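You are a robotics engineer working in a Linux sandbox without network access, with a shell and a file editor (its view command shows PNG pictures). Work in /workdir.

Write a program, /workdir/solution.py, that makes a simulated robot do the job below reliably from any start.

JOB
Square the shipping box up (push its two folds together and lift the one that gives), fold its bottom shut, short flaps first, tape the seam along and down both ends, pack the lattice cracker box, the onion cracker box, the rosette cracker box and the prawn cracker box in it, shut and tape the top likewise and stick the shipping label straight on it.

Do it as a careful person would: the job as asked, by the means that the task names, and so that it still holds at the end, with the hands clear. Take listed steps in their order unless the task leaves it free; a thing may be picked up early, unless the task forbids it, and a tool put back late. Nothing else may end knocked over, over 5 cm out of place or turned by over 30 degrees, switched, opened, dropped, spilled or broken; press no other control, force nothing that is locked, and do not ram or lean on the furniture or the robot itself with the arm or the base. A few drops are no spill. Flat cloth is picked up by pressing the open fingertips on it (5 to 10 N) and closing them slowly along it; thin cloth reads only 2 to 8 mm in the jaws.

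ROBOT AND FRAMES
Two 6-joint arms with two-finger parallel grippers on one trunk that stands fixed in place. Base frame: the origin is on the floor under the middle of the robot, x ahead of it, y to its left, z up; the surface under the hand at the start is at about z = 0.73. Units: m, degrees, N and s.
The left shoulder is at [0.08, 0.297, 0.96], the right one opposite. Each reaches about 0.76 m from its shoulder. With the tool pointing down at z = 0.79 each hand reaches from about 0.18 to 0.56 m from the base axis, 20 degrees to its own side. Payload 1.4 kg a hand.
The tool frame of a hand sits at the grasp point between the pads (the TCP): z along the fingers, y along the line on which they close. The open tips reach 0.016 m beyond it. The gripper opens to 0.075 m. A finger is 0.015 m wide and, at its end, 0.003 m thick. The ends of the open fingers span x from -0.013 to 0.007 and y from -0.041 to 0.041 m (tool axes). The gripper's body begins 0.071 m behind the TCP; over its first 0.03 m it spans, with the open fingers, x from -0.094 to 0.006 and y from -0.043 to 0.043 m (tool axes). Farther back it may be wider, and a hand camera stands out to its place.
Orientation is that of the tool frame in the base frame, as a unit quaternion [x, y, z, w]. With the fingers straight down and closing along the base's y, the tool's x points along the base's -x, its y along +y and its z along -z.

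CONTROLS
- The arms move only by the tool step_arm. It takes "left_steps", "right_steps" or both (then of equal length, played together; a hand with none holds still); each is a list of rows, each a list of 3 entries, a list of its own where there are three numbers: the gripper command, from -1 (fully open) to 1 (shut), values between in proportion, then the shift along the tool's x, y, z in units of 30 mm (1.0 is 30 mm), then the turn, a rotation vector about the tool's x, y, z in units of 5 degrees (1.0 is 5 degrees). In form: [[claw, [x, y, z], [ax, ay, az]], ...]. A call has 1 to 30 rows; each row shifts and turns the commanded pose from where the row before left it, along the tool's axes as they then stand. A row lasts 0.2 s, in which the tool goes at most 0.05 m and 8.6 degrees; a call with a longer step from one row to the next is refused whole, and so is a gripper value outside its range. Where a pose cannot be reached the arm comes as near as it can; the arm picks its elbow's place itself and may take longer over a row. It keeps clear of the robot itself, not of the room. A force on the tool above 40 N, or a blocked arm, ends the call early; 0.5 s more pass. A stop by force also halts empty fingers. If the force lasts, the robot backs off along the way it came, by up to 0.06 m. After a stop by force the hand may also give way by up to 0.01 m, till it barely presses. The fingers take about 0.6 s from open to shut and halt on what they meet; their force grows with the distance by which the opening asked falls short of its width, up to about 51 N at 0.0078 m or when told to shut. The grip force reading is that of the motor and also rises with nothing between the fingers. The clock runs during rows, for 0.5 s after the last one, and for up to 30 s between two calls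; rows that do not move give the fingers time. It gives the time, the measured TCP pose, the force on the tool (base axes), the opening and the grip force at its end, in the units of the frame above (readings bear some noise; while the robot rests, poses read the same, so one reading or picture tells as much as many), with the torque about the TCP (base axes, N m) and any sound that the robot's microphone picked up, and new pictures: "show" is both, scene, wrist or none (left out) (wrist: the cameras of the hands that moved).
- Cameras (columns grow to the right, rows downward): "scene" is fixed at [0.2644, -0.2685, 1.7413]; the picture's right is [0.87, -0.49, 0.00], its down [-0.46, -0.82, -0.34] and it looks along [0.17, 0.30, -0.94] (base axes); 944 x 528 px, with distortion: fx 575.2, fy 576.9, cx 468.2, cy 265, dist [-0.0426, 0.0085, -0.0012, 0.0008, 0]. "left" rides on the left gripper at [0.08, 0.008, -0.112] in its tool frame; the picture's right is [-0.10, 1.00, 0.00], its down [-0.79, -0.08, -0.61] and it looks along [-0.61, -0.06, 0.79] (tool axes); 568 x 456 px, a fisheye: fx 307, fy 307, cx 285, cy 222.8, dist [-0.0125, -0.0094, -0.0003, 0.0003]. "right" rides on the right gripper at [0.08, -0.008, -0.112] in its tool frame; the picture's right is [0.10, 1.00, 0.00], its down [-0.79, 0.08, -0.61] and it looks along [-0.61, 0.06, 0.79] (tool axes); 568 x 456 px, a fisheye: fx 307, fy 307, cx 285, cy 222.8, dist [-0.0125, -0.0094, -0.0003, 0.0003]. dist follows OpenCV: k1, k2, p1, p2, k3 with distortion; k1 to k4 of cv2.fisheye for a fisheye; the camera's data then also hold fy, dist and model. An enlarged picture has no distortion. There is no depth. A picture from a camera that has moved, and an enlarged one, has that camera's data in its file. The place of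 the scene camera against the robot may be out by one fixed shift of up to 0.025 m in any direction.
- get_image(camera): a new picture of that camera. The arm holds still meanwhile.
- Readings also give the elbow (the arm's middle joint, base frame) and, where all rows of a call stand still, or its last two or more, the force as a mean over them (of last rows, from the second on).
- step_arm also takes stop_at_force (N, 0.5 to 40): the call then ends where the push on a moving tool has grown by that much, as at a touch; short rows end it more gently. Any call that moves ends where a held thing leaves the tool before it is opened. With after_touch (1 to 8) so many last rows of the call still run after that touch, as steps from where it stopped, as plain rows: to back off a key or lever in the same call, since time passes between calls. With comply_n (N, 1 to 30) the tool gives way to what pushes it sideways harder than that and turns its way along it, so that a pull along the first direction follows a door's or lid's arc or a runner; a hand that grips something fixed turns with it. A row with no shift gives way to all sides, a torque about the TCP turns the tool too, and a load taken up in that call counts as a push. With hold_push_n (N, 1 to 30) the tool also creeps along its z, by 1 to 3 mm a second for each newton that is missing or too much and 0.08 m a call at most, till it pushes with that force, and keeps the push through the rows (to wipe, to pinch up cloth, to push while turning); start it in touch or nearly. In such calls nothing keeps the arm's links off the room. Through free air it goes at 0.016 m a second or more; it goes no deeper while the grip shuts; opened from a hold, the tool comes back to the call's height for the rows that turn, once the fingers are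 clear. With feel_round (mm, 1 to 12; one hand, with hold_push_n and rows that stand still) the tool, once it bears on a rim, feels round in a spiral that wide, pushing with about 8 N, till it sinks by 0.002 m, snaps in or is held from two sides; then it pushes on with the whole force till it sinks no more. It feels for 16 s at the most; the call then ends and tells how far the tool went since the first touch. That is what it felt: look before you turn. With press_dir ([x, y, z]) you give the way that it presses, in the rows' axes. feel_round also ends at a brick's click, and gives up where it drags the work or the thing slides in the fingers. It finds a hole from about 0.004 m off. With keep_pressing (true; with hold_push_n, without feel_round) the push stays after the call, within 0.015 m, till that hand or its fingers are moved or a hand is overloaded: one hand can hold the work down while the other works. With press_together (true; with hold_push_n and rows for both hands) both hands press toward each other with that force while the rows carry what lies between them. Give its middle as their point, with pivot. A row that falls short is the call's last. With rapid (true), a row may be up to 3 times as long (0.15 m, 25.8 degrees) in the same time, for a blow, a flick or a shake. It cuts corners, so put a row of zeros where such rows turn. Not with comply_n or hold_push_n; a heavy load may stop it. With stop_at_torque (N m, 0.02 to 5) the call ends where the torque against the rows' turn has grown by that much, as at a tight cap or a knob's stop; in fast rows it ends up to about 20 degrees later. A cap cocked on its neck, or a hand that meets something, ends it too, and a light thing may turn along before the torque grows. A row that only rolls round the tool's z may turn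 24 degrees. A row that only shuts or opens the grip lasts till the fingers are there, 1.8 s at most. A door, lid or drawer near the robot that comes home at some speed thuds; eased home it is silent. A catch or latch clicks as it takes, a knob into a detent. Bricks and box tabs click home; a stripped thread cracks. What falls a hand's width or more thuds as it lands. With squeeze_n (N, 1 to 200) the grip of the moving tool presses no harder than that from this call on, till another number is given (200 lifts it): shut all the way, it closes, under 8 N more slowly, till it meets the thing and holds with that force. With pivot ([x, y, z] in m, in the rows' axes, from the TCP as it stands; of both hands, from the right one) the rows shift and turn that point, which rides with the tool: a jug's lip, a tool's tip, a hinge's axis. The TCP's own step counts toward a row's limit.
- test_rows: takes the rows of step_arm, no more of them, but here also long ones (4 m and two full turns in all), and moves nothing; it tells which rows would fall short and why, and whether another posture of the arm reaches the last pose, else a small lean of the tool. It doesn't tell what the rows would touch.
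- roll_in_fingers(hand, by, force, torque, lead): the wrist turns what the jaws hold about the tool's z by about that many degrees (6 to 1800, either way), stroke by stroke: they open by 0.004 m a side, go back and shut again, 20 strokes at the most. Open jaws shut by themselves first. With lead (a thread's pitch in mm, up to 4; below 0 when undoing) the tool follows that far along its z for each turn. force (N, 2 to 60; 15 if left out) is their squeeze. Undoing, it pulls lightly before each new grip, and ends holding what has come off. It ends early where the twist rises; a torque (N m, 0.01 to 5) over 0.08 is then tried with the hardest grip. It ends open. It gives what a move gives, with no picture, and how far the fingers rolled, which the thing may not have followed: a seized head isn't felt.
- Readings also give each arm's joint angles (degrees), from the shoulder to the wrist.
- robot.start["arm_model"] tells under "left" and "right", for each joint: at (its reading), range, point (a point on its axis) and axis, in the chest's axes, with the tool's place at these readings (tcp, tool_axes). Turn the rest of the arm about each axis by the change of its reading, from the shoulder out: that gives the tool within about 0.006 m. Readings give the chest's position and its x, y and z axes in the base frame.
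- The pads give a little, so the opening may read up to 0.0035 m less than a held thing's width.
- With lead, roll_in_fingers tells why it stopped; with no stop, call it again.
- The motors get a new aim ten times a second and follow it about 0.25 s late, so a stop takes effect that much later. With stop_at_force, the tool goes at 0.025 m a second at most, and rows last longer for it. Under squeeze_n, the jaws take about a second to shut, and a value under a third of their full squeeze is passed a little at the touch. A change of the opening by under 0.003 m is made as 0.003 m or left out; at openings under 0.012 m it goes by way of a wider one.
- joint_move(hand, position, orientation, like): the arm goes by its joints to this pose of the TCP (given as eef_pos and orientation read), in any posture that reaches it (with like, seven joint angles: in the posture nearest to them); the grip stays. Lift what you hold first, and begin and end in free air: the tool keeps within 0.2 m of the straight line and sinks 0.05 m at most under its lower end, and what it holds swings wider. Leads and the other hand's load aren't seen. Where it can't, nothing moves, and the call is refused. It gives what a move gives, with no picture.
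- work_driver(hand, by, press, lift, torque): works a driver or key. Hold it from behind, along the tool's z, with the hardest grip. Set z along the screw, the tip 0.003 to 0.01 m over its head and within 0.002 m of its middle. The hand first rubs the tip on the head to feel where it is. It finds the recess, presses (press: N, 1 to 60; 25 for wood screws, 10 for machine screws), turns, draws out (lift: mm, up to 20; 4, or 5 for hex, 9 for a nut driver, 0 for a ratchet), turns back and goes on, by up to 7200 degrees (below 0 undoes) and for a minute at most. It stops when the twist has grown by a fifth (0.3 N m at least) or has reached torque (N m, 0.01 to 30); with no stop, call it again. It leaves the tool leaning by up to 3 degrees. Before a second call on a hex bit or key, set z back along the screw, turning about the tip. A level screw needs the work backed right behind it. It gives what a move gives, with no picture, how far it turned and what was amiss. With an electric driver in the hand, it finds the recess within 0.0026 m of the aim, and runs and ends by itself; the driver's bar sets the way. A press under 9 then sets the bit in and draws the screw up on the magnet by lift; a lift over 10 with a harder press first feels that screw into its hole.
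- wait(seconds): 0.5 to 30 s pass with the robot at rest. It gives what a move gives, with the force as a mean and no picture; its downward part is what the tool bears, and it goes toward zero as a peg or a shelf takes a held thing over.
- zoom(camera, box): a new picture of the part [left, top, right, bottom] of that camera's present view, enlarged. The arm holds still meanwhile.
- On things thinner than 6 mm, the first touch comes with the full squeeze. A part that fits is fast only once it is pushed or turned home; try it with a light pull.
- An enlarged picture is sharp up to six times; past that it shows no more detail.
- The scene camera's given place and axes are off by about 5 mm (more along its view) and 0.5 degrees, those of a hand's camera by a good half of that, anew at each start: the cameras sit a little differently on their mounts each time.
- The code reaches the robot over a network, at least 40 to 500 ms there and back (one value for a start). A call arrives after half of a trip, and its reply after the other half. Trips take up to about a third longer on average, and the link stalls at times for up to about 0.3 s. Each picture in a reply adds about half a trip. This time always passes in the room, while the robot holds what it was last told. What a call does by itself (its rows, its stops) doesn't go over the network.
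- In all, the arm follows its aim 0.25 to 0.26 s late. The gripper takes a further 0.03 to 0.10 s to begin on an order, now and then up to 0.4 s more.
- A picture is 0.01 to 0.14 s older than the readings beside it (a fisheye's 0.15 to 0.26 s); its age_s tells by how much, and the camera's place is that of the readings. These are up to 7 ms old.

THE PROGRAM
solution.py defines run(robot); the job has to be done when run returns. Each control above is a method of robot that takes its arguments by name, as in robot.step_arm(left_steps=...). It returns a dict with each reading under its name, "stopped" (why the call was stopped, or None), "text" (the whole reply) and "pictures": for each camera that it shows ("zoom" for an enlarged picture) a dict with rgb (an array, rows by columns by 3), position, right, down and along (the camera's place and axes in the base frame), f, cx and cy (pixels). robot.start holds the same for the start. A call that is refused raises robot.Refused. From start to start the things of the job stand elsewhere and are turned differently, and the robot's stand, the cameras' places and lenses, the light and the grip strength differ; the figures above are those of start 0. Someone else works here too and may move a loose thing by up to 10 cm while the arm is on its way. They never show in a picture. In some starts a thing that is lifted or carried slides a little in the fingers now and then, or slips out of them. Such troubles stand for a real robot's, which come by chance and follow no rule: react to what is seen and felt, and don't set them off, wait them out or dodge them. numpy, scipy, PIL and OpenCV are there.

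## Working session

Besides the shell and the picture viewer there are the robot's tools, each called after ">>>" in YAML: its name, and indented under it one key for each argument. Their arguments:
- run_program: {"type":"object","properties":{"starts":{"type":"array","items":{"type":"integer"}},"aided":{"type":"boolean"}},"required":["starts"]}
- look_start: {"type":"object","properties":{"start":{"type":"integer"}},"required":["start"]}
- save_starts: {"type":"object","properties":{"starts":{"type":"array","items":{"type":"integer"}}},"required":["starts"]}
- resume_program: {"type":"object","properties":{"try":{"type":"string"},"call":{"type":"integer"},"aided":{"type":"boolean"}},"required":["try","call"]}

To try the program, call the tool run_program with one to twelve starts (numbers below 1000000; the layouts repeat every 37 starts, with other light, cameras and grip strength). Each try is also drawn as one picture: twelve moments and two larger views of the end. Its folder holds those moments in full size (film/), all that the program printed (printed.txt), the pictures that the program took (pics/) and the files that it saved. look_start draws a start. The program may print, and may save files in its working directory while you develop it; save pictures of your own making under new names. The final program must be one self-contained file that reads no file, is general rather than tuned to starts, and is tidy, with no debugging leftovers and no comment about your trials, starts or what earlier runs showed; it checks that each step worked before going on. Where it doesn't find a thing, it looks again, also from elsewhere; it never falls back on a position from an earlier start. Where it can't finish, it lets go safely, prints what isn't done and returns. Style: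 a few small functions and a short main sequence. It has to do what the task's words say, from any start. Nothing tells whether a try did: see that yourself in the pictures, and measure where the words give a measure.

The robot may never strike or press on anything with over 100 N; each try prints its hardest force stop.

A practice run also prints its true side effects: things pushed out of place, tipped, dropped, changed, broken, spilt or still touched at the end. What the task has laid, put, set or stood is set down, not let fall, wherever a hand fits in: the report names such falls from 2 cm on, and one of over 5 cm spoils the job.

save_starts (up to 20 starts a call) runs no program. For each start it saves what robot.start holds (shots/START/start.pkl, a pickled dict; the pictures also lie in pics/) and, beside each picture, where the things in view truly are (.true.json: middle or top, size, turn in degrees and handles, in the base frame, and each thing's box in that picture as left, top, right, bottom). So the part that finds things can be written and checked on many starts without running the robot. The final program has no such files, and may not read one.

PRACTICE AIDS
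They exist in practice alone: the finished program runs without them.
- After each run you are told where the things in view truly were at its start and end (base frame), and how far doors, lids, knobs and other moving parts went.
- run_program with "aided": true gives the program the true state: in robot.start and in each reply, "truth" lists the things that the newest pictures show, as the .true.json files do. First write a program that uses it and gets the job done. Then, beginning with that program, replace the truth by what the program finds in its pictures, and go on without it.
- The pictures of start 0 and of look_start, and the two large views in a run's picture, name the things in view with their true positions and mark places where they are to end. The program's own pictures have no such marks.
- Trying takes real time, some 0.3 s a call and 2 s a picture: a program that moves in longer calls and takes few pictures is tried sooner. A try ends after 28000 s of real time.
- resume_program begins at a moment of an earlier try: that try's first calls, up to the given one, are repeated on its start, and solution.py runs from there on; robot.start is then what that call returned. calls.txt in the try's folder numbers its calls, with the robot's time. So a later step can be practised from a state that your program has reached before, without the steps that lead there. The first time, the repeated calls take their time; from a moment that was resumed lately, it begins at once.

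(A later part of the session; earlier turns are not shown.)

```bash
cd /workdir; cat src/d_scene.py src/e_poses.py
```

```text
# ---------------------------------------------------------------- what is where

class Scene:
    """The cameras' calibration and the frames of the things on the table."""

    def __init__(self, rig):
        self.rig, self.at, self.home, self.tone, self.box = rig, {}, {}, {}, None
        self.form, self.aside = dict(THINGS), {}
        self.eye, self.eye_spread = camera_pose(rig.robot.start["pictures"]["scene"]), (0.5, 0.012)

    def blocks(self, *but):
        """The room that the things and the two walls beside the table take; until they are known, all but the nearest room."""
        if not self.at:
            return [(pose(R=spin(2, heading)) @ pose((distance + 0.1, 0, 1)), np.array([0.1, 1.5, 1]))
                    for heading, distance in ((-45, 0.62), (0, 0.62), (45, 0.6), (90, 0.45))] + [(pose((0.5, 0, TABLE)), np.array([1, 1, 0.085]))]
        blocks = [(T @ pose(self.form[name][2]), np.array(self.form[name][3]))
                  for name, T in self.at.items() if name not in but + ("table",)]
        walls = [((0, 0.72, 0.5), (1.5, 0.1, 1)), ((0.48, 0, 0.5), (0.1, 1.5, 1))] * ("walls" not in but)
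        blocks += self.box.blocks() if self.box and "box" not in but else []
        return blocks + [(self.at["table"] @ pose(p), np.array(half)) for p, half in walls]

    def room(self, frames, outline, but=(), overhang=0.03):
        """Scores frames of a thing by how far its outline is from other things, the trunk and the table's edge."""
        P = place(frames, outline) * [1, 1, 0] + 0.75 * Z
        gap = overhang - block_gap(P, 0, (self.at["table"], TABLE_TOP))
        for block in self.blocks(*but) + [(raised(TRUNK[0], -0.07), TRUNK[1])]:
            gap = np.minimum(gap, block_gap(P, 0, block))
        return 500 * gap.min(-1)

    def views(self, target):
        """Pictures from the scene camera and from each hand whose camera faces the target."""
        arms = [arm for arm in self.rig.arms if unit(place(inverse(arm.pose @ arm.mount), target))[2] > 0.6]
        return [self.view(arm) for arm in [None] + arms]

    def transit(self, arm, goal, width=None, but=(), **options):
        self.rig.transit(arm, goal, self.blocks(*but), width, **options)

    def view(self, arm=None, spread=(0.6, 0.0025)):
        """A new picture from a hand's camera or, with no arm, from the scene camera."""
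        name = arm.name if arm else "scene"
        picture = self.rig.robot.get_image(camera=name)["pictures"][name]
        view = View(picture, arm.pose @ arm.mount if arm else self.eye, spread if arm else self.eye_spread, self.tone.get(name, 0.))
        for each in self.rig.arms:
            view.hide_arm(each, each is arm)
        return view

    def balance(self, name, views):
        """Takes the tone of the bare table as a camera's zero."""
        tones = []
        for view in views:
            uv = view.pixels(place(inverse(view.T), grid(np.arange(0.36, 0.62, 0.005), np.arange(-0.5, 0.2, 0.005), [TABLE])))
            u, v = uv[((uv > 0) & (uv < view.size)).all(1)].astype(int).T
            tones += list(view.tones[v, u][view.free[v, u] > 0.5])
        tones = np.array([t for t in tones if t[1] - t[0] > 0.05])
        check(len(tones) > 100, "the %s camera does not show the table" % name)
        self.tone[name] = np.median(tones[tones[:, 2] > np.percentile(tones[:, 2], 90) - 0.3], 0)
        for view in views:
            view.tones -= self.tone[name]

    def everywhere(self, name):
        """The spots on the table at which a thing may lie."""
        if name == "leaflet":
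            spots = grid(np.arange(-0.05, 0.19, 0.015), np.arange(-0.3, 0.3, 0.015), range(-25, 26, 5))
        else:
            step, turn, most = dict(flat=(0.025, 10, 180), gun=(0.018, 9, 180), label=(0.014, 15, 75)).get(name, (0.014, 24, 180))
            spots = grid(np.arange(-0.38, 0.3, step), np.arange(-0.6, 0.6, step), range(-most, most, turn))
        return np.c_[place(self.at["table"], spots * [1, 1, 0])[:, :2], spots[:, 2] + heading_of(self.at["table"])]

    def candidates(self, name, form, views, spots):
        """Fits one form of a thing at the spots where it seems to be."""
        (faces, colours), z, middle, half = form
        others, fits = self.blocks(name, "walls"), []
        for spot in itertools.islice(search([view.without(others) for view in views], (faces, colours), z, spots), 4):
            T = level(spot, z) @ pose(middle)
            seeing = [view.without([(B, size) for B, size in others if length((B - view.T)[:3, 3]) < length((T - view.T)[:3, 3])])
                      for view in views]
            seeing.sort(key=lambda view: -view.shows(place(T, grid(*[(-1, 0, 1)] * 3) * half)) / (0.6 + length((T - view.T)[:3, 3])))
            fit = Fit(lambda x: moved(level(x, z), faces), colours, spot, (0.02, 0.02, 15), seeing[:5], max(0.012, max(half) / 6), 0.008)
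            fits.append((fit.share * (fit.covariance[2, 2] < 2.5 ** 2), fit.x, form))
            if len(fits) > (name in CRACKERS) and max(share for share, _, _ in fits) > 0.7:
                break
        return fits

    def find(self, name, views, spots=None):
        """Looks for a thing at the spots, or all over the table, and notes its frame if it shows well enough.

        A thing that has been in a hand may lie on another of its faces.
        """
        forms = [THINGS[name]] + FALLEN.get(name, []) * (name in self.aside)
        fits = [fit for form in forms for fit in self.candidates(name, form, views, self.everywhere(name) if spots is None else spots)]
        share, spot, form = max(fits, key=lambda fit: fit[0] + 0.04 * (fit[2] is self.form[name]))
        if share < 0.5:
            return False
        self.at[name], self.form[name] = level(spot, form[1]), form
        if name == "flat" and self.slit_shade(views, 1) > self.slit_shade(views, -1):
            self.at[name] = level(spot + [0, 0, 180], form[1])
        return True

    def recheck(self, name):
        """Looks at a thing again before it is touched, and returns how far it is from where it was."""
        before = self.at[name]
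        views = self.views(before[:3, 3])
        near = grid(*[np.linspace(-1, 1, 5)] * 3) * [0.015, 0.015, 8] + spot_of(before)
        around = grid(*[np.arange(-0.13, 0.13, 0.013)] * 2, range(-180, 180, 12)) + spot_of(before)
        self.find(name, views, near) or self.find(name, views, around) or self.seek(name)
        return apart(self.at[name], before)

    def slit_shade(self, views, side):
        """How dark it is where the flat box's upper flaps would part; that is nearer to the fold that stays down."""
        shade = 0
        for view in views:
            lines = grid(np.arange(0.018, 0.043, 0.002) * side, np.r_[-0.12:-0.06:0.01, 0.07:0.13:0.01], [0.002])
            u, v = np.clip(view.pixels(place(inverse(view.T) @ self.at["flat"], lines)), 0, view.size - 1).astype(int).T
            light, seen = view.tones[v, u, 2].reshape(13, -1), (view.free[v, u] > 0.5).reshape(13, -1).all(0)
            shade += ((light.max(0) - light.min(0)) * seen).sum()
        return shade

    def whole(self, names):
        """A model of the named things as they stand."""
        return model(*[(moved(self.at[n], faces[None]), colour) for n in names for faces, colour in zip(*THINGS[n][0])])

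    def refine(self, views):
        """Fits all known things to the views at once; the first view is the scene camera's, which is corrected too."""
        names = list(self.at)
        fit = Fit(lambda x: np.vstack([moved(level(spot, THINGS[n][1]), THINGS[n][0][0]) for n, spot in zip(names, x.reshape(-1, 3))]),
                  self.whole(names)[1], np.concatenate([spot_of(self.at[n]) for n in names]), (0.02, 0.02, 5) * len(names), views, 0)
        self.at = {n: level(spot, THINGS[n][1]) for n, spot in zip(names, fit.x.reshape(-1, 3))}
        self.eye = views[0].T = nudged(views[0].T, fit.nudges[0])

    def postures(self, arm, count, targets, liked=()):
        """Unlike poses of a hand from which its camera shows the targets, and from some of them the liked points."""
        share = RANDOM.uniform(size=(6, 6000))
        R = down(arm.side * (45 - 135 * share[0]), 65 * share[1]) @ spin(2, 220 * share[2] - 110)
        T = pose(np.c_[0.15 + 0.4 * share[3], arm.side * (0.55 * share[4] - 0.1), 0.88 + 0.14 * share[5]], R)
        rays = unit(place(inverse(T @ arm.mount), np.array([*targets, *liked])))
        seen = (rays[..., 2] > 0.72) & (rays[..., 1] < 0.2)
        T = T[(arm.margin(T) > 10) & seen[:, :len(targets)].all(1) & (seen.all(1) | (RANDOM.uniform(size=len(T)) < 0.03))]
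        T = T[arm.clearance(T, self.blocks(), OPEN, self.rig.other(arm).spheres(), 0.8) > 0.04]
        check(len(T), "the %s hand has no room to look" % arm.name)
        q, chosen = arm.ik(T), [0]
        while len(chosen) < count:
            chosen.append(length(q[:, None] - q[chosen]).min(1).argmax())
        return T[sorted(set(chosen), key=lambda i: q[i, 5])]

    def calibrate(self, shots, names, rounds):
        """Finds the joints' offsets and the cameras' seats from hand pictures of these things, which it shifts to suit."""
        faces, colours = self.whole(names)
        spread = np.r_[([2] * 5 + [3] + [0.3] * 3 + [0.003] * 3) * 2, 0.03, 0.03, 3]
        z = np.r_[np.concatenate([np.r_[arm.offset, arm.seat] for arm in self.rig.arms]), 0, 0, 0] / spread

        def predicted(z, arm, q):
            own = (z * spread)[12 * (arm.side < 0):][:12]
            return inverse(level((z * spread)[24:], 0)) @ arm.fk(q + own[:6]) @ arm.camera @ nudged(pose(), own[6:])

        for reach, start in rounds:
            sights = []
            for arm, q, view in shots:
                view.T, view.spread = predicted(z, arm, q), np.repeat(start, 3)
                fit = Fit(lambda x: faces, colours, [], [], [view], reach, 0.02)
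                weight = np.linalg.cholesky(np.linalg.inv(fit.covariance + np.diag(np.repeat((0.35, 0.0015), 3) ** 2))).T
                sights += [(arm, q, nudged(view.T, fit.nudges[0]), weight)] * bool(fit.share > 0.55)
            z = least_squares(lambda z: np.concatenate([z] + [w @ difference(predicted(z, arm, q), T) for arm, q, T, w in sights]),
                              z, loss="soft_l1", f_scale=1.5, max_nfev=10).x
        world = level((z * spread)[24:], 0)
        self.eye, self.at = world @ self.eye, {name: world @ T for name, T in self.at.items()}
        for arm, q, view in shots:
            view.T, view.spread = world @ predicted(z, arm, q), np.repeat((0.6, 0.0025), 3)
        for arm, own in zip(self.rig.arms, (z * spread)[:24].reshape(2, 12)):
            check(sum(sight[0] is arm for sight in sights) > 1, "the %s camera does not show the things" % arm.name)
            change, arm.offset, arm.seat = own[:6] - arm.offset, own[:6], own[6:]
            arm.q, arm.aim = arm.q + change, arm.fk(arm.ik(arm.aim) + change)

    def park(self, arm):
        """Folds an arm up out of the way."""
        self.transit(arm, arm.fk(np.array([5 if arm.side > 0 else -65, -35, 110, 65, 90, 0])))

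    def watch(self, arm, T):
        """Takes a hand aside, to where its camera overlooks the work in frame T."""
        x, y, pitch = grid((0.31, 0.27), (0.38, 0.33, 0.28), (12, 0)).T
        poses = pose(np.c_[x, T[1, 3] + y * arm.side, 0.98 + 0 * x], down(-50 * arm.side, pitch))
        self.transit(arm, arm.easiest(pose(), poses, self.blocks())[0])

    def look_around(self):
        """Pictures from each hand in unlike postures, and one from the scene camera with the arms pieced out."""
        shots, overviews = [], []
        for arm in self.rig.arms:
            self.park(arm)
        for arm, far in zip(self.rig.arms, ((0.5, 0.2, TABLE), (0.3, -0.45, TABLE))):
            for i, T in enumerate(self.postures(arm, 7, [(0.43, -0.16, TABLE)], [far])):
                self.transit(arm, T)
                self.rig.grip(arm, OPEN, 1)
                shots.append((arm, arm.q, self.view(arm)))
                overviews += [self.view()] if i % 2 == 0 else []
            self.balance(arm.name, [view for owner, _, view in shots if owner is arm])
            self.park(arm)
        overview = self.view()
        for view in overviews:
            overview.tones = np.where(overview.free[..., None] > 0, overview.tones, view.tones)
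            overview.free = np.maximum(overview.free, view.free)
        self.balance("scene", [overview])
        return shots, overview

    def survey(self):
        """Finds everything, and calibrates the arms and cameras on the way."""
        shots, overview = self.look_around()
        views = [overview] + [view for _, _, view in shots]
        spots = grid(np.arange(0.3, 0.85, 0.02), np.arange(-0.55, 0.1, 0.02), range(-60, 20, 3))
        self.at["table"] = level(next(search(views, TABLE_RIM, TABLE, spots, 1, 400)), TABLE)
        self.at["flat"] = level(next(search(views, *THINGS["flat"][:2], self.everywhere("flat"), 1)), THINGS["flat"][1])
        self.calibrate(shots, ["flat"], ((0.05, (3, 0.015)), (0.02, (1.5, 0.007))))
        faces, colours = self.whole(["flat"])
        overview.T = nudged(overview.T, Fit(lambda x: faces, colours, [], [], [overview], 0.04).nudges[0])
        spot = next(search(views, TABLE_RIM, TABLE, spots, 1, 400))
        self.at["table"] = level(Fit(lambda x: moved(level(x, TABLE), THINGS["table"][0][0]), ["table"], spot, (0.03, 0.03, 3), views, 0, 0.03).x, TABLE)
        missing = [name for name in list(THINGS)[1:] if not self.find(name, views)]
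        self.refine(views)
        self.calibrate(shots, [name for name in self.at if name not in ("table", "leaflet")], ((0.008, (1, 0.005)),))
        overview.T = self.eye
        self.refine(views)
        self.eye_spread = (0.08, 0.001)
        for name in missing:
            self.find(name, views) or self.seek(name)
        self.home = dict(self.at)

    def seek(self, name, arm=None):
        """Looks for a thing again, from the scene camera and with the hands over one part of the table after another."""
        left, right = self.rig.arms
        parts = [(left, 0.4), (right, -0.4), (left, 0.1), (right, -0.1)]
        for arm, across in sorted(parts, key=lambda part: part[0] is not (arm or left)):
            if len(arm.held) == 0 and arm.jaws > 0.05:
                views = []
                for T in self.postures(arm, 2, [place(self.at["table"], (-0.2, across, 0))]):
                    self.rig.transit(arm, T, self.blocks(name))
                    views.append(self.view(arm))
                self.park(arm)
                if self.find(name, views + [self.view()]):
                    return
        raise Trouble("the %s was not found" % name)

# ---------------------------------------------------------------- hand poses in the box's frame
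# Side 1 is the left hand and the left end of the box, side -1 the right.

STANDING, UPRIGHT = 0.861, 0.786
LID = 0.055


def inward(side):
    return 90 - 90 * side


def flap_grip(side, wall, angle=0., along=0.065, pitch=40):
    """A grip on the near (-1) or far (1) upper flap, by the end on this side."""
    hinge = pose((0, 0.082 * wall, 0.051), spin(0, wall * angle))
    return hinge @ pose((-side * along, 0, 0.06), down(inward(side), pitch))


def end_grip(side, angle=0.):
    """A grip on the very end of the far flap, which leaves the box's top free."""
    return flap_grip(side, 1, angle, 0.092, 74)


def on_flap(heading, angle, reach, aside, lean, tilt=0.):
    """Fingertips on the outside of the upper flap that folds toward the heading."""
    hinge = (-0.11, 0, 0.047) if heading % 180 == 0 else (-0.082, 0, 0.051)
    point = spin(2, heading) @ (hinge + spin(1, angle) @ [-0.002, 0, reach])
    return tip_at(point + aside, spin(0, tilt) @ down(heading, lean), np.interp(angle, (30, 90), (SLANTED_EDGE, STRAIGHT_EDGE)))


def on_short_flap(side, angle, aside=0.):
    """Two fingertips, which take a short flap down into the box."""
    stages = (0, 45, 80, 100, 140, 165)
    reach, y, lean, tilt = (np.interp(angle, stages, values) for values in (
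        (0.062, 0.067, 0.063, 0.061, 0.058, 0.058), (aside, 0.6 * aside, 0, 0.004, 0.012, 0.012),
        (28, 36, 38, 38, 24, 10), (12, 12, 7, 7, 12, 12)))
    return on_flap(inward(side), angle, reach, y * Y, lean, tilt)


def holding_short_flap(angle):
    """The right hand's shut fingers, which keep to the near half of their flap."""
    reach, y, lean = (np.interp(angle, (0, 45, 60, 95), values) for values in (
        (0.062, 0.067, 0.065, 0.054), (0, 0, -0.009, -0.02), (30, 38, 40, 48)))
    return on_flap(180, angle, reach, y * Y, lean)


def on_near_flap(angle):
    reach, x, lean = (np.interp(angle, (0, 50, 85), values) for values in ((0.062, 0.065, 0.056), (0, 0, 0.04), (22, 38, 40)))
    return on_flap(90, angle, reach, x * X, lean)


def on_far_flap(angle, width):
    """The left hand's far finger on the far flap; its other finger comes down on the near flap."""
    reach = np.interp(angle, (30, 90), (0.064, 0.06)) * toward(angle)
    return tip_at((-0.055, 0.082 - reach[1] - width / 2, 0.053 + reach[0]), down(0, 45), 0.003)


def on_right_wall(shear):
    return tip_at((0.112, -0.08, 0.022) + 0.125 * toward(shear), down(172, 60), SLANTED_EDGE)


def on_lid(z):
    """The left hand flat on the far flap, out of the tape gun's way."""
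    return tip_at((-0.02, 0.058, LID + z), down(-55, 72), STRAIGHT_EDGE)


def rolling(x, z, tilt, y=0.):
    """The gun's frame with its roller at x, y and z over the lid, and the handle leading to the left by tilt."""
    R = spin(1, -tilt) @ np.array([[0, 1, 0], [0, 0, -1], [-1, 0, 0]])
    return pose(np.array([x, y, LID + z]) - R @ ROLLER, R)


def in_box(x, y, z, lean=0.):
    """The left hand with a cracker box whose middle is at x, y, z."""
    return pose((x, y, z), spin(0, lean)) @ CRACKER_GRIP


def clamps(side):
    """Shut fingers on a long wall: for each stage of turning the box over, poses to choose from.

    They stand nearly square to the wall, since slanted fingertips slide on card.
    """
    slant, roll = grid((30, 60, 90), range(-15, 106, 20)).T
    R = spin(1, slant) @ down(-76 * side, 90)
    return np.array([tip_at((-0.012, 0.084 * side, z), R @ spin(2, side * (slant - roll + 68 - turn))) for z, turn in (
        (-0.04, 0), (0.01, 15), (0.028, 45), (0.028, 75), (0.028, 105), (0.015, 135), (-0.012, 135), (-0.037, 135))])


def at_fold(side, x):
    """In the flat box's frame: shut fingers on the table beside a fold, in two slants to choose from."""
    return tip_at((-side * x, -0.01, -0.0065), spin(0, (15, 28)) @ spin(1, -side * (16 + 2 * side)) @ down(90), STRAIGHT_EDGE)


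def pressing(arm, P):
    """In the base frame: fingertips on points, leaning as their distance from the shoulder asks."""
    d = P - arm.axis
    pitch = np.interp(length(d[..., :2]), (0.3, 0.6, 0.7), (5, 35, 55))
    return tip_at(P, down(np.degrees(np.arctan2(d[..., 1], d[..., 0])), pitch), STRAIGHT_EDGE)


def flat_hand(pitch, roll):
    """Fingers that point along x and close vertically."""
    return down(0, pitch) @ spin(2, 90 * np.asarray(roll))


LIFTING_GRIP = flap_grip(1, 1, 0, 0.05, 45)
SCOOP = [shifted(pose((0, 0.082, 0.131), spin(0, -33)) @ pose((0, -0.082, -0.131)) @ LIFTING_GRIP, d)
         for d in ((0, 0.008, 0.032), (0, 0, 0), (0, 0.005, 0), (-0.03, 0.12, -0.03))]
CRACKER_GRIP = pose((0.018, 0, 0.003), down(0, 43))
TAPING_GRIP = pose((0.04, 0, -0.004), down(180, -10))
```

```bash
cd /workdir; cat src/e_things.py src/f_box.py
```

```text
# ---------------------------------------------------------------- the tape gun and the cracker boxes

def from_above(places, z, ends, pitches):
    """Grips across a thing's y."""
    x, end, pitch = grid(places, ends, pitches).T
    return pose(np.c_[x, 0 * x, z + 0 * x], down(end, pitch))


LOOSE = ("gun",) + CRACKERS
HALF_TURN = pose(R=spin(2, 180))
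HANDLE_GRIPS = np.vstack([from_above([0.025], -0.004, [0], range(10, 51, 10)), from_above([0.03], -0.004, [180], range(-30, 31, 10))])
CRACKER_GRIPS = from_above((-0.022, 0, 0.022), 0.003, (0, 180), range(-30, 61, 10))
PACKING_GRIPS = np.array([CRACKER_GRIP, HALF_TURN @ CRACKER_GRIP])
SLANTS = grid((0, -11, 11, -22, 22), (0, -6, 6), (0, -11, 11))


def holding(arm, name, grip):
    """Notes that the arm holds a thing by this grip."""
    T = inverse(grip)
    if name == "gun":
        arm.carry([[*place(T, HUB), 0.055], [*place(T, ROLLER), 0.022], [*place(T, -0.05 * X), 0.02]], 5, place(T, 0.11 * X), place(T, ROLLER))
    else:
        arm.carry([[*place(T, x * X), 0.03] for x in (-0.025, 0.025)], 0.5)
    return arm


def hovering(T):
    return raised(backed(T, 0.035), 0.04)


def handling(scene, arm, name, T):
    """How easily the open hand gets to poses at a thing."""
    arm, blocks = copy.copy(arm), scene.blocks(name)
    arm.carry(None)
    return np.minimum(np.minimum(*(arm.ease(pose(), P, blocks, 0.07, TABLE - 0.014) for P in (T, hovering(T)))), 8)


def slanted(scene, arm, name, T, grips):
    """For each grip on a thing in frame T, the easiest slant of it, which the jaws straighten as they shut, and its score."""
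    R = spin(2, SLANTS[:, 2]) @ spin(0, SLANTS[:, 0]) @ spin(1, SLANTS[:, 1])
    poses = pose(grips[:, None, :3, 3], R @ grips[:, None, :3, :3])
    score = handling(scene, arm, name, T @ poses) - np.abs(SLANTS) @ [1 / 6, 1 / 8, 1 / 4]
    return poses[np.arange(len(grips)), score.argmax(1)], score.max(1)


def readiness(scene, name):
    """The easiest of the grips by which a thing is used, and its score."""
    arm, grips = (scene.rig.right, TAPING_GRIP[None]) if name == "gun" else (scene.rig.left, PACKING_GRIPS)
    score = slanted(scene, arm, name, scene.at[name], grips)[1] - 99 * (scene.form[name][1] > THINGS[name][1])
    return grips[score.argmax()], score.max()


def take(scene, arm, name, grip):
    """Takes a thing up; returns whether it lay as expected and is in the hand."""
    rig, before, form = scene.rig, scene.at[name], scene.form[name]
    slant = slanted(scene, arm, name, before, grip[None])[0][0]
    scene.transit(arm, hovering(before @ slant), OPEN)
    scene.recheck(name)
    T = scene.at[name]
    T = T @ HALF_TURN if name in CRACKERS and T[:3, 0] @ before[:3, 0] < 0 else T
    if apart(T, before) > 0.025 or scene.form[name][1] != form[1]:
        return False
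    rig.settle({arm: blend(T @ slant, hovering(T @ slant), 0.7)})
    rig.settle({arm: T @ slant}, tolerance=0.003)
    rig.grip(arm, 0, 4, squeeze_n=200 if name == "gun" else 25)
    if abs(arm.width - (0.022 if name == "gun" else 2 * form[3][1] - 0.001)) > 0.007:
        rig.grip(arm, OPEN)
        rig.go({arm: hovering(arm.pose)})
        scene.recheck(name)
        return False
    holding(arm, name, grip)
    scene.aside[name] = scene.at.pop(name)
    rig.go({arm: hovering(T @ slant)}, speed=0.015)
    return still_held(scene, arm, name)


def still_held(scene, arm, name):
    """Whether a thing is still in the hand; if it has slipped out, it is looked for."""
    if arm.width > 0.012:
        return True
    arm.carry(None)
    scene.rig.grip(arm, OPEN, 1)
    scene.seek(name, arm)
    return False


def put(scene, arm, name, T, grip):
    """Sets the thing in the hand down in frame T."""
    rig, goal = scene.rig, T @ slanted(scene, arm, name, T, grip[None])[0][0]
    scene.transit(arm, hovering(goal), speed=0.025)
    rig.settle({arm: blend(goal, hovering(goal), 0.4)}, tries=1)
    if still_held(scene, arm, name):
        rig.go({arm: (raised(goal, -0.004), -2 * Z)}, learn=0.5, touching=[arm], speed=0.006)
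        arm.carry(None)
        rig.go({arm: raised(goal, -0.002)}, speed=0.006)
        rig.grip(arm, OPEN)
        rig.go({arm: hovering(arm.pose)}, speed=0.02)
        scene.at[name] = level(spot_of(T), T[2, 3])
        scene.recheck(name)


def free_frames(scene, name, z):
    """Frames in which a thing has room on its side of the table, scored by how far they are from the work and the edges."""
    if name == "gun":
        spots, outline = grid(np.arange(0, 0.6, 0.025), np.arange(-0.75, -0.35, 0.025), range(-70, 101, 10)), GUN_OUTLINE
    else:
        spots, outline = grid(np.arange(0.2, 0.7, 0.025), np.arange(0.05, 0.6, 0.025), range(0, 360, 30)), CRACKER_OUTLINE
    frames = level(spots, z)
    frames = frames[scene.room(frames, outline, (name,), -0.01) > 5]
    P = place(frames, outline)
    inside = -block_gap(P, 0, (scene.at["table"], TABLE_TOP)).max(1)
    return frames, 60 * np.minimum(length(P[..., :2] - [0.45, -0.1]).min(1), 0.36) + 40 * np.minimum(inside, 0.08)


def move(scene, name, frames, worth):
    """Moves a thing to the one of the frames that is worth most and can be reached."""
    plans, family = [], HANDLE_GRIPS if name == "gun" else CRACKER_GRIPS
    for arm in scene.rig.arms:
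        here = slanted(scene, arm, name, scene.at[name], family)[1]
        for k in np.argsort(-here)[:12]:
            if here[k] > max(here.max() - 4, -12):
                there = handling(scene, arm, name, frames @ family[k]) if len(frames) > 1 else slanted(scene, arm, name, frames, family[[k]])[1]
                score = 3 * np.minimum(np.minimum(there, here[k]), 5) + here[k] / 3 + worth
                plans.append((score.max(), arm, frames[score.argmax()], family[k]))
    check(plans, "the %s is out of reach" % name)
    _, arm, T, grip = max(plans, key=lambda plan: plan[0])
    if name in CRACKERS:
        scene.park(scene.rig.other(arm))
    if take(scene, arm, name, grip):
        put(scene, arm, name, T, grip)
    if name in CRACKERS and arm.side < 0:
        scene.park(arm)


def clear_away(scene, name):
    """Moves a thing to where it is out of the way, and easy to take up for its use."""
    arm, grips = (scene.rig.right, TAPING_GRIP[None]) if name == "gun" else (scene.rig.left, PACKING_GRIPS)
    frames, score = free_frames(scene, name, THINGS[name][1])
    check(len(frames), "there is no room for the %s" % name)
    ready = handling(scene, arm, name, frames[:, None] @ grips).max(1)
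    move(scene, name, frames, np.maximum(ready, ready / 5) + score)

# ---------------------------------------------------------------- the shipping box

FOOTPRINT = grid((-0.11, -0.04, 0.04, 0.11), (-0.08, 0, 0.08), [0])
LEFT, RIGHT, NEAR, FAR = range(4)


def skew(shear, wall):
    """From the middle of a sheared box to the frame that fits its near (-1) or far (1) wall."""
    return pose(0.081 * wall * (toward(shear) - Y))


class Station:
    """Some work at the box: the height of its frame, the spot liked for it, the turns allowed and the hands' goals."""

    def __init__(self, scene, z, liked, turns, goals, outline=FOOTPRINT):
        self.scene, self.z, self.liked, self.turns, self.goals, self.outline = scene, z, liked, np.array(turns), goals, outline

    def rate(self, frames, but=(), least=-10):
        """Scores frames by their room and by how easy the goals are.

        A goal may hold several poses, of which the easiest counts, or several stages of those.
        """
        blocks, score = self.scene.blocks("box", *but), self.scene.room(frames, self.outline, ("box",) + but)
        for arm, goal in self.goals:
            good = score > least
            score[good] = np.minimum(score[good], arm.ease(frames[good, None, None], goal, blocks, 0.04, least=least).min(1).max(1))
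        return score

    def best(self, but=(), enough=14):
        """A frame at which the goals are easy, as near to the liked spot as may be, and its score."""
        spots = grid(np.arange(0.26, 0.6, 0.012), np.arange(-0.34, 0.12, 0.012), self.liked[2] + self.turns)
        costs, best = length((spots - self.liked) * [25, 25, 0.12]), (-np.inf, None, None)
        for part in np.array_split(costs.argsort(), 12):
            if enough - costs[part[0]] > best[0]:
                frames = level(spots[part], self.z)
                score = self.rate(frames, but, max(-15, best[0] + costs[part[0]]))
                best = max(best, *zip(np.minimum(score, enough) - costs[part], frames, score), key=lambda choice: choice[0])
        return best[1:]


class Box:
    """The opened box: the frame of its middle, its shear, and the angles of its upper and lower flaps."""

    def __init__(self, scene, T, shear):
        self.scene, self.rig, self.T, self.shear = scene, scene.rig, T, shear
        self.upper, self.lower = np.zeros((2, 4))
        self.grip = None
        scene.box = self

    @property
    def empty(self):
        return self.lower.max() < 45

    def wall(self, wall):
        return self.T @ skew(self.shear, wall)

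    def faces(self):
        return carton(self.shear, self.upper, self.lower)

    def blocks(self):
        return [(pose(middle, frame(np.cross(a, b), a)), np.array([length(a), length(b), 0.002]))
                for middle, a, b in moved(self.T, self.faces())]

    def fit(self, views, lost, reach, shear, bend):
        """Fits the frame, the shear and the upper flaps to views; returns the share of the outline that shows."""
        if lost:
            spots = grid(*[np.arange(-0.14, 0.14, 0.013)] * 2, range(-40, 41, 8)) + self.T[:3, 3] * [1, 1, 0]
            spot = next(search(views, model((moved(pose(R=self.T[:3, :3]), self.faces()), "card")), self.T[2, 3], spots, 1))
            self.T, reach = level(spot, self.T[2, 3]) @ pose(R=self.T[:3, :3]), 0.02
        near = self.wall(-1)
        fit = Fit(lambda x: moved(nudged(near, x[:6]) @ skew(x[6], 1), carton(x[6], x[7:], self.lower)), ["card"] * 12,
                  np.r_[np.zeros(6), self.shear, self.upper],
                  np.r_[1 + 4 * lost, 1 + 4 * lost, 400 * reach, reach, reach, 0.003 + 0.008 * lost, shear, np.broadcast_to(bend, 4)], views, reach)
        self.shear, self.upper = fit.x[6], fit.x[7:]
        self.T = nudged(near, fit.x[:6] * [0, 0, 1, 1, 1, 0]) @ skew(self.shear, 1)
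        return fit.share

    def look(self, reach=0.015, shear=2, bend=5, or_else=()):
        """Corrects what is known of the box from pictures, and returns how far it is from where it was.

        or_else lists other states that it may be in.
        """
        views, before, tried = self.scene.views(self.T[:3, 3]), self.T, []
        for lost in (False, True):
            for state in ({}, *or_else):
                box = copy.copy(self)
                vars(box).update(state)
                tried.append((box.fit(views, lost, reach, shear, bend) - 0.04 * (lost + bool(state)), box))
            share, box = max(tried, key=lambda pair: pair[0])
            if share > (0.45 if lost else 0.58):
                vars(self).update(vars(box))
                return length(self.T[:3, 3] - before[:3, 3])
        raise Trouble("the box is not where it should be")

    def take(self, arm, wall, grip):
        """Grips the near or far upper flap; grip gives the hand's pose for the flap's angle."""
        def goal():
            return self.wall(wall) @ grip(self.upper[FAR if wall > 0 else NEAR])

        for _ in range(4):
            away = self.way_off(arm, goal())
            self.scene.transit(arm, shifted(goal(), away), 0.06)
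            if self.look() > 0.02:
                continue
            self.rig.settle({arm: shifted(goal(), 0.6 * away)}, tries=1)
            self.rig.settle({arm: goal()})
            self.rig.grip(arm, 0, 4, squeeze_n=200)
            if arm.width > 0.001:
                return self.hold(arm, wall)
            self.leave(arm)
        raise Trouble("the %s hand got no grip on the flap" % arm.name)

    def hold(self, arm, wall):
        self.grip = arm, wall, inverse(self.wall(wall)) @ arm.pose

    def leave(self, arm):
        self.rig.grip(arm, 0.052, 2)
        self.rig.go({arm: shifted(arm.pose, self.way_off(arm, arm.pose))}, speed=0.02)

    def way_off(self, arm, T):
        """The shift that takes open fingers off a flap: back along them as far as the arm can, else out past its edge."""
        ways = np.array([(0.07, 0.035), (0.04, 0.05), (0.015, 0.06), (-0.005, 0.07)]) @ [-T[:3, 2], self.T[:3, 2]]
        return arm.easiest(pose(), shifted(T, ways), self.scene.blocks("box"))[0][:3, 3] - T[:3, 3]

    def carry(self, goal, lift=0.006):
        """Takes the box by the flap that is held to a new frame, with its lowest edge lift above the table."""
        arm, wall, grip = self.grip
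        grip, faces = skew(self.shear, wall) @ grip, self.faces()
        corners = (grid([1], (-1, 1), (-1, 1)) @ faces).reshape(-1, 3)
        way = [blend(self.T, goal, share) for share in np.linspace(0, 1, 7)]
        way = [raised(B, TABLE + lift - place(B, corners)[:, 2].min()) for B in way]
        arm.carry(None, 1.2, inverse(grip)[:3, 3])
        for stage in (way[:3], way[3:5], way[5:]):
            self.rig.go({arm: [B @ grip for B in stage]}, learn=0.6, speed=0.015, turn=5)
        arm.carry(None)
        self.rig.settle({arm: goal @ grip}, learn=0.6)
        check(arm.width > 0.001, "the box slipped out of the %s hand" % arm.name)
        self.T = raised(goal, 0)


def next_slide(scene, F, goal, outline, points):
    """The best stage on the way from frame F to the goal, and the points at which the hands press for that."""
    rig, blocks = scene.rig, scene.blocks("box")
    way = spot_of(goal) - spot_of(F)
    way[2] = wrapped(way[2])
    steps = np.vstack([way, grid(*[np.arange(-0.12, 0.13, 0.02)] * 2, range(-36, 37, 9))])
    frames = level(spot_of(F) + steps * np.linspace(0, 1, 4)[:, None, None], F[2, 3])
    room = scene.room(frames, outline, ("box",))
    fine = (room.min(0) > min(2, room[0, 0] - 3)) & (np.abs(steps) < (0.15, 0.15, 46)).all(1)
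    for i in np.argsort(length((steps - way) * [1, 1, 0.003]) + ~fine)[:200]:
        P = place(frames[:, i], points)
        easy = [np.minimum(arm.ease(pose(), pressing(arm, P), blocks, 0.02).min(0), 10) for arm in rig.arms]
        score = np.minimum(easy[0][:, None], easy[1]) * ((P[:, :, None, 1] - P[:, None, :, 1]).min(0) > 0.115)
        if score.max() > 4:
            pair = np.unravel_index((score + 15 * length(points[:, None] - points) * (score > 4)).argmax(), score.shape)
            return frames[1:, i], dict(zip(rig.arms, points[list(pair)]))
    raise Trouble("the box cannot be slid to where it is needed")


def slide(box, station, points, lying=pose()):
    """Slides the flat or the closed box, under two pressing hands, to where the work at it is easy."""
    scene, rig = box.scene, box.rig
    goal, best = station.best(enough=12)

    def hands(F, z=0., force=0.):
        return {arm: (raised(pressing(arm, place(F, point)), z), -force * Z) for arm, point in chosen.items()}

    for _ in range(7):
        F = box.T @ inverse(lying)
        if station.rate(F[None])[0] > min(7, best - 3) or apart(F, goal) < 0.018:
            return
        frames, chosen = next_slide(scene, F, goal, station.outline, points)
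        for arm, (T, _) in hands(F, 0.015).items():
            scene.transit(arm, backed(T, 0.03), 0.02)
        if box.look(0.015, 0.1, 0.1) > 0.02:
            continue
        rig.go(hands(box.T @ inverse(lying), 0.015), speed=0.015)
        rig.go(hands(box.T @ inverse(lying), 0, 5), learn=0.6, touching=rig.arms, speed=0.007)
        for F in frames:
            rig.go(hands(F, 0, 5), learn=0.6, touching=rig.arms, speed=0.01)
        box.T = F @ lying
        for _ in range(4):
            box.look(0.025, 0.1, 0.1)
            lack = difference(frames[-1] @ lying, box.T)
            if apart(frames[-1] @ lying, box.T) < 0.01 or length(lack[3:]) > 0.05:
                break
            F = nudged(F, lack)
            rig.go(hands(F, 0, 5), learn=0.3, touching=rig.arms, speed=0.007)
            box.T = nudged(box.T, lack / 2)
        rig.go({arm: [arm.pose, backed(arm.pose, 0.06)] for arm in rig.arms}, speed=0.015)
        box.look(0.02, 0.1, 0.1)


# ---------------------------------------------------------------- squaring up

FLAT_OUTLINE = grid(np.linspace(-0.19, 0.19, 7), np.linspace(-0.13, 0.13, 5), [0])
PRISED = pose((-0.02, 0, 0)) @ LYING @ skew(2, -1) @ skew(25, 1)


def opening_station(box):
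    (left, right), (x, y, heading) = box.rig.arms, spot_of(box.T)
    goals = [(left, (at_fold(1, 0.214), 20 * X - 6 * Z)), (right, at_fold(-1, 0.22)), (right, shifted(at_fold(-1, 0.06), 0.16 * Z))]
    goals += [(left, PRISED @ skew(25, 1) @ T) for T in SCOOP]
    return Station(box.scene, THINGS["flat"][1], (x, y, np.clip(wrapped(heading + 90), -20, 15) - 90), range(-42, 43, 6), goals, FLAT_OUTLINE)


def prise(box):
    """Pushes the flat box's two folds together and lifts the right one, so that the box stays a little open."""
    scene, rig, (left, right) = box.scene, box.rig, box.rig.arms
    F = box.T @ inverse(LYING)
    pin, pusher = (arm.easiest(F, at_fold(arm.side, 0.217), scene.blocks("box"), 0)[0] for arm in rig.arms)
    scene.transit(left, F @ raised(pin, 0.05), 0)
    scene.transit(right, F @ raised(pusher, 0.05), 0)
    if box.look(0.015, 0.1, 0.1) > 0.02:
        return
    F = box.T @ inverse(LYING)
    rig.settle({left: raised(pin, 0.02), right: raised(pusher, 0.02)}, F)
    rig.go({left: raised(pin, -0.014), right: raised(pusher, -0.014)}, F, speed=0.005)
    pin, pusher = (pose((inverse(F) @ arm.pose)[:3, 3], T[:3, :3]) for arm, T in ((left, pin), (right, pusher)))

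    def push(stages):
        """Stages are the force and the height of the right hand; returns how far that is from where it landed."""
        rig.go({left: [(pin, 0.9 * max(force, 3) * X - 6 * Z) for force, _ in stages],
                right: [(shifted(pusher, (x + 0.016 * (force == 0), 0, z)), -force * X) for force, z in stages]}, F, speed=0.01)
        return (inverse(F) @ right.pose - pusher)[[0, 2], 3]

    rig.go({left: [(pin, -6 * Z), (pin, 3 * X - 6 * Z)], right: [raised(pusher, 0.008), shifted(pusher, (-0.075, 0, 0.006))]}, F, speed=0.012)
    x, bias = (inverse(F) @ right.pose - pusher)[[0, 2], 3] - [0, 0.006]
    for height in (0.007, 0.005, 0.009, 0.003, 0.006, 0.008):
        for _ in range(4):
            reached, z = push([(0, height - bias), (4, height - bias)])
            bias += z - height
            if abs(z - height) < 0.001:
                break
        x = reached
        if x - push([(10, height), (12, height + 0.025), (26, height + 0.03), (24, height + 0.07)])[0] > 0.025:
            arc = [shifted(pusher, (x - 0.162, 0, 0) + 0.162 * toward(angle)[[0, 2, 1]]) for angle in (55, 80, 60, 45, 28)]
            rig.go({left: (pin, 4 * X - 6 * Z), right: [(T, -4 * X) for T in arc[:2]] + arc[2:]}, F, speed=0.015)
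            break
        push([(12, height), (0, height)])
    rig.go({left: [pin, shifted(pin, (-0.02, 0, 0.1))], right: shifted(inverse(F) @ right.pose, (0.03, 0, 0.05))}, F, speed=0.015)
    box.look(0.02, 6, 2, [dict(T=F @ PRISED, shear=25)])


def unfold(box):
    for _ in range(6):
        slide(box, opening_station(box), grid((-0.15, -0.08, 0.08, 0.15), (-0.08, 0, 0.08), [0.004]), LYING)
        prise(box)
        if box.shear > 12:
            return
        box.shear, box.upper, box.T = 2, np.zeros(4), level(spot_of(box.T), THINGS["flat"][1]) @ LYING
    raise Trouble("the flat box would not open")


def standing_station(box):
    left = box.rig.left
    goals = [(left, raised(skew(42, 1) @ LIFTING_GRIP, z)) for z in (0, 0.05)] + [(left, skew(42, -1) @ flap_grip(1, -1))]
    return Station(box.scene, STANDING, (0.44, -0.08, -70), range(-30, 61, 10), goals, FOOTPRINT @ [X, toward(42), Z])


def stand_up(box):
    """Takes the lying box by the flap on top and stands it on its top flaps."""
    scene, rig, left = box.scene, box.rig, box.rig.left
    grip = LIFTING_GRIP
    goal = standing_station(box).best()[0]
    scene.watch(rig.right, min(goal, box.T, key=lambda T: T[1, 3]))
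    for _ in range(3):
        scene.transit(left, raised(box.wall(1) @ SCOOP[0], 0.05), 0.064)
        if box.look(0.015, 4, 2) < 0.02:
            break
    for T in SCOOP[:2]:
        rig.settle({left: T}, box.wall(1))
    left.jaws = 0
    rig.go({left: SCOOP[2]}, box.wall(1), hold=5, squeeze_n=6)
    rig.go({left: SCOOP[3]}, box.wall(1), speed=0.012)
    rig.grip(left, 0, squeeze_n=200)
    check(left.width > 0.001, "the left hand got no grip on the flap")
    box.shear, box.grip = 42, (left, 1, grip)
    box.T = left.pose @ inverse(skew(42, 1) @ grip)
    box.carry(goal, 0.03)
    box.leave(left)
    box.look(0.02, 10)


def square(box):
    """Bends the walls' creases past square, so that they spring back by little."""
    rig, (left, right), B = box.rig, box.rig.arms, box.wall(-1)
    held, start = inverse(B) @ left.pose, shifted(on_right_wall(box.shear), 0.05 * X)
    lifted = [raised(on_right_wall(shear), 0.025) for shear in (60, 85, 100, 114, 95, 75, 60)]
    box.scene.transit(right, B @ raised(start, 0.025), 0)
    rig.settle({left: raised(held, 0.025)}, B)
    rig.go({right: lifted[:3]}, B, speed=0.015)
    rig.settle({left: raised(held, 0.025), right: lifted[3]}, B)
    rig.go({left: raised(held, 0.025), right: lifted[4:]}, B, speed=0.015)
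    rig.settle({left: raised(held, -0.003), right: shifted(lifted[-1], 0.03 * X)}, B)
    box.shear, box.T = 68, B @ skew(68, 1)
    box.look(0.015, 8)
    check(box.shear > 52, "the box did not stay square")
```

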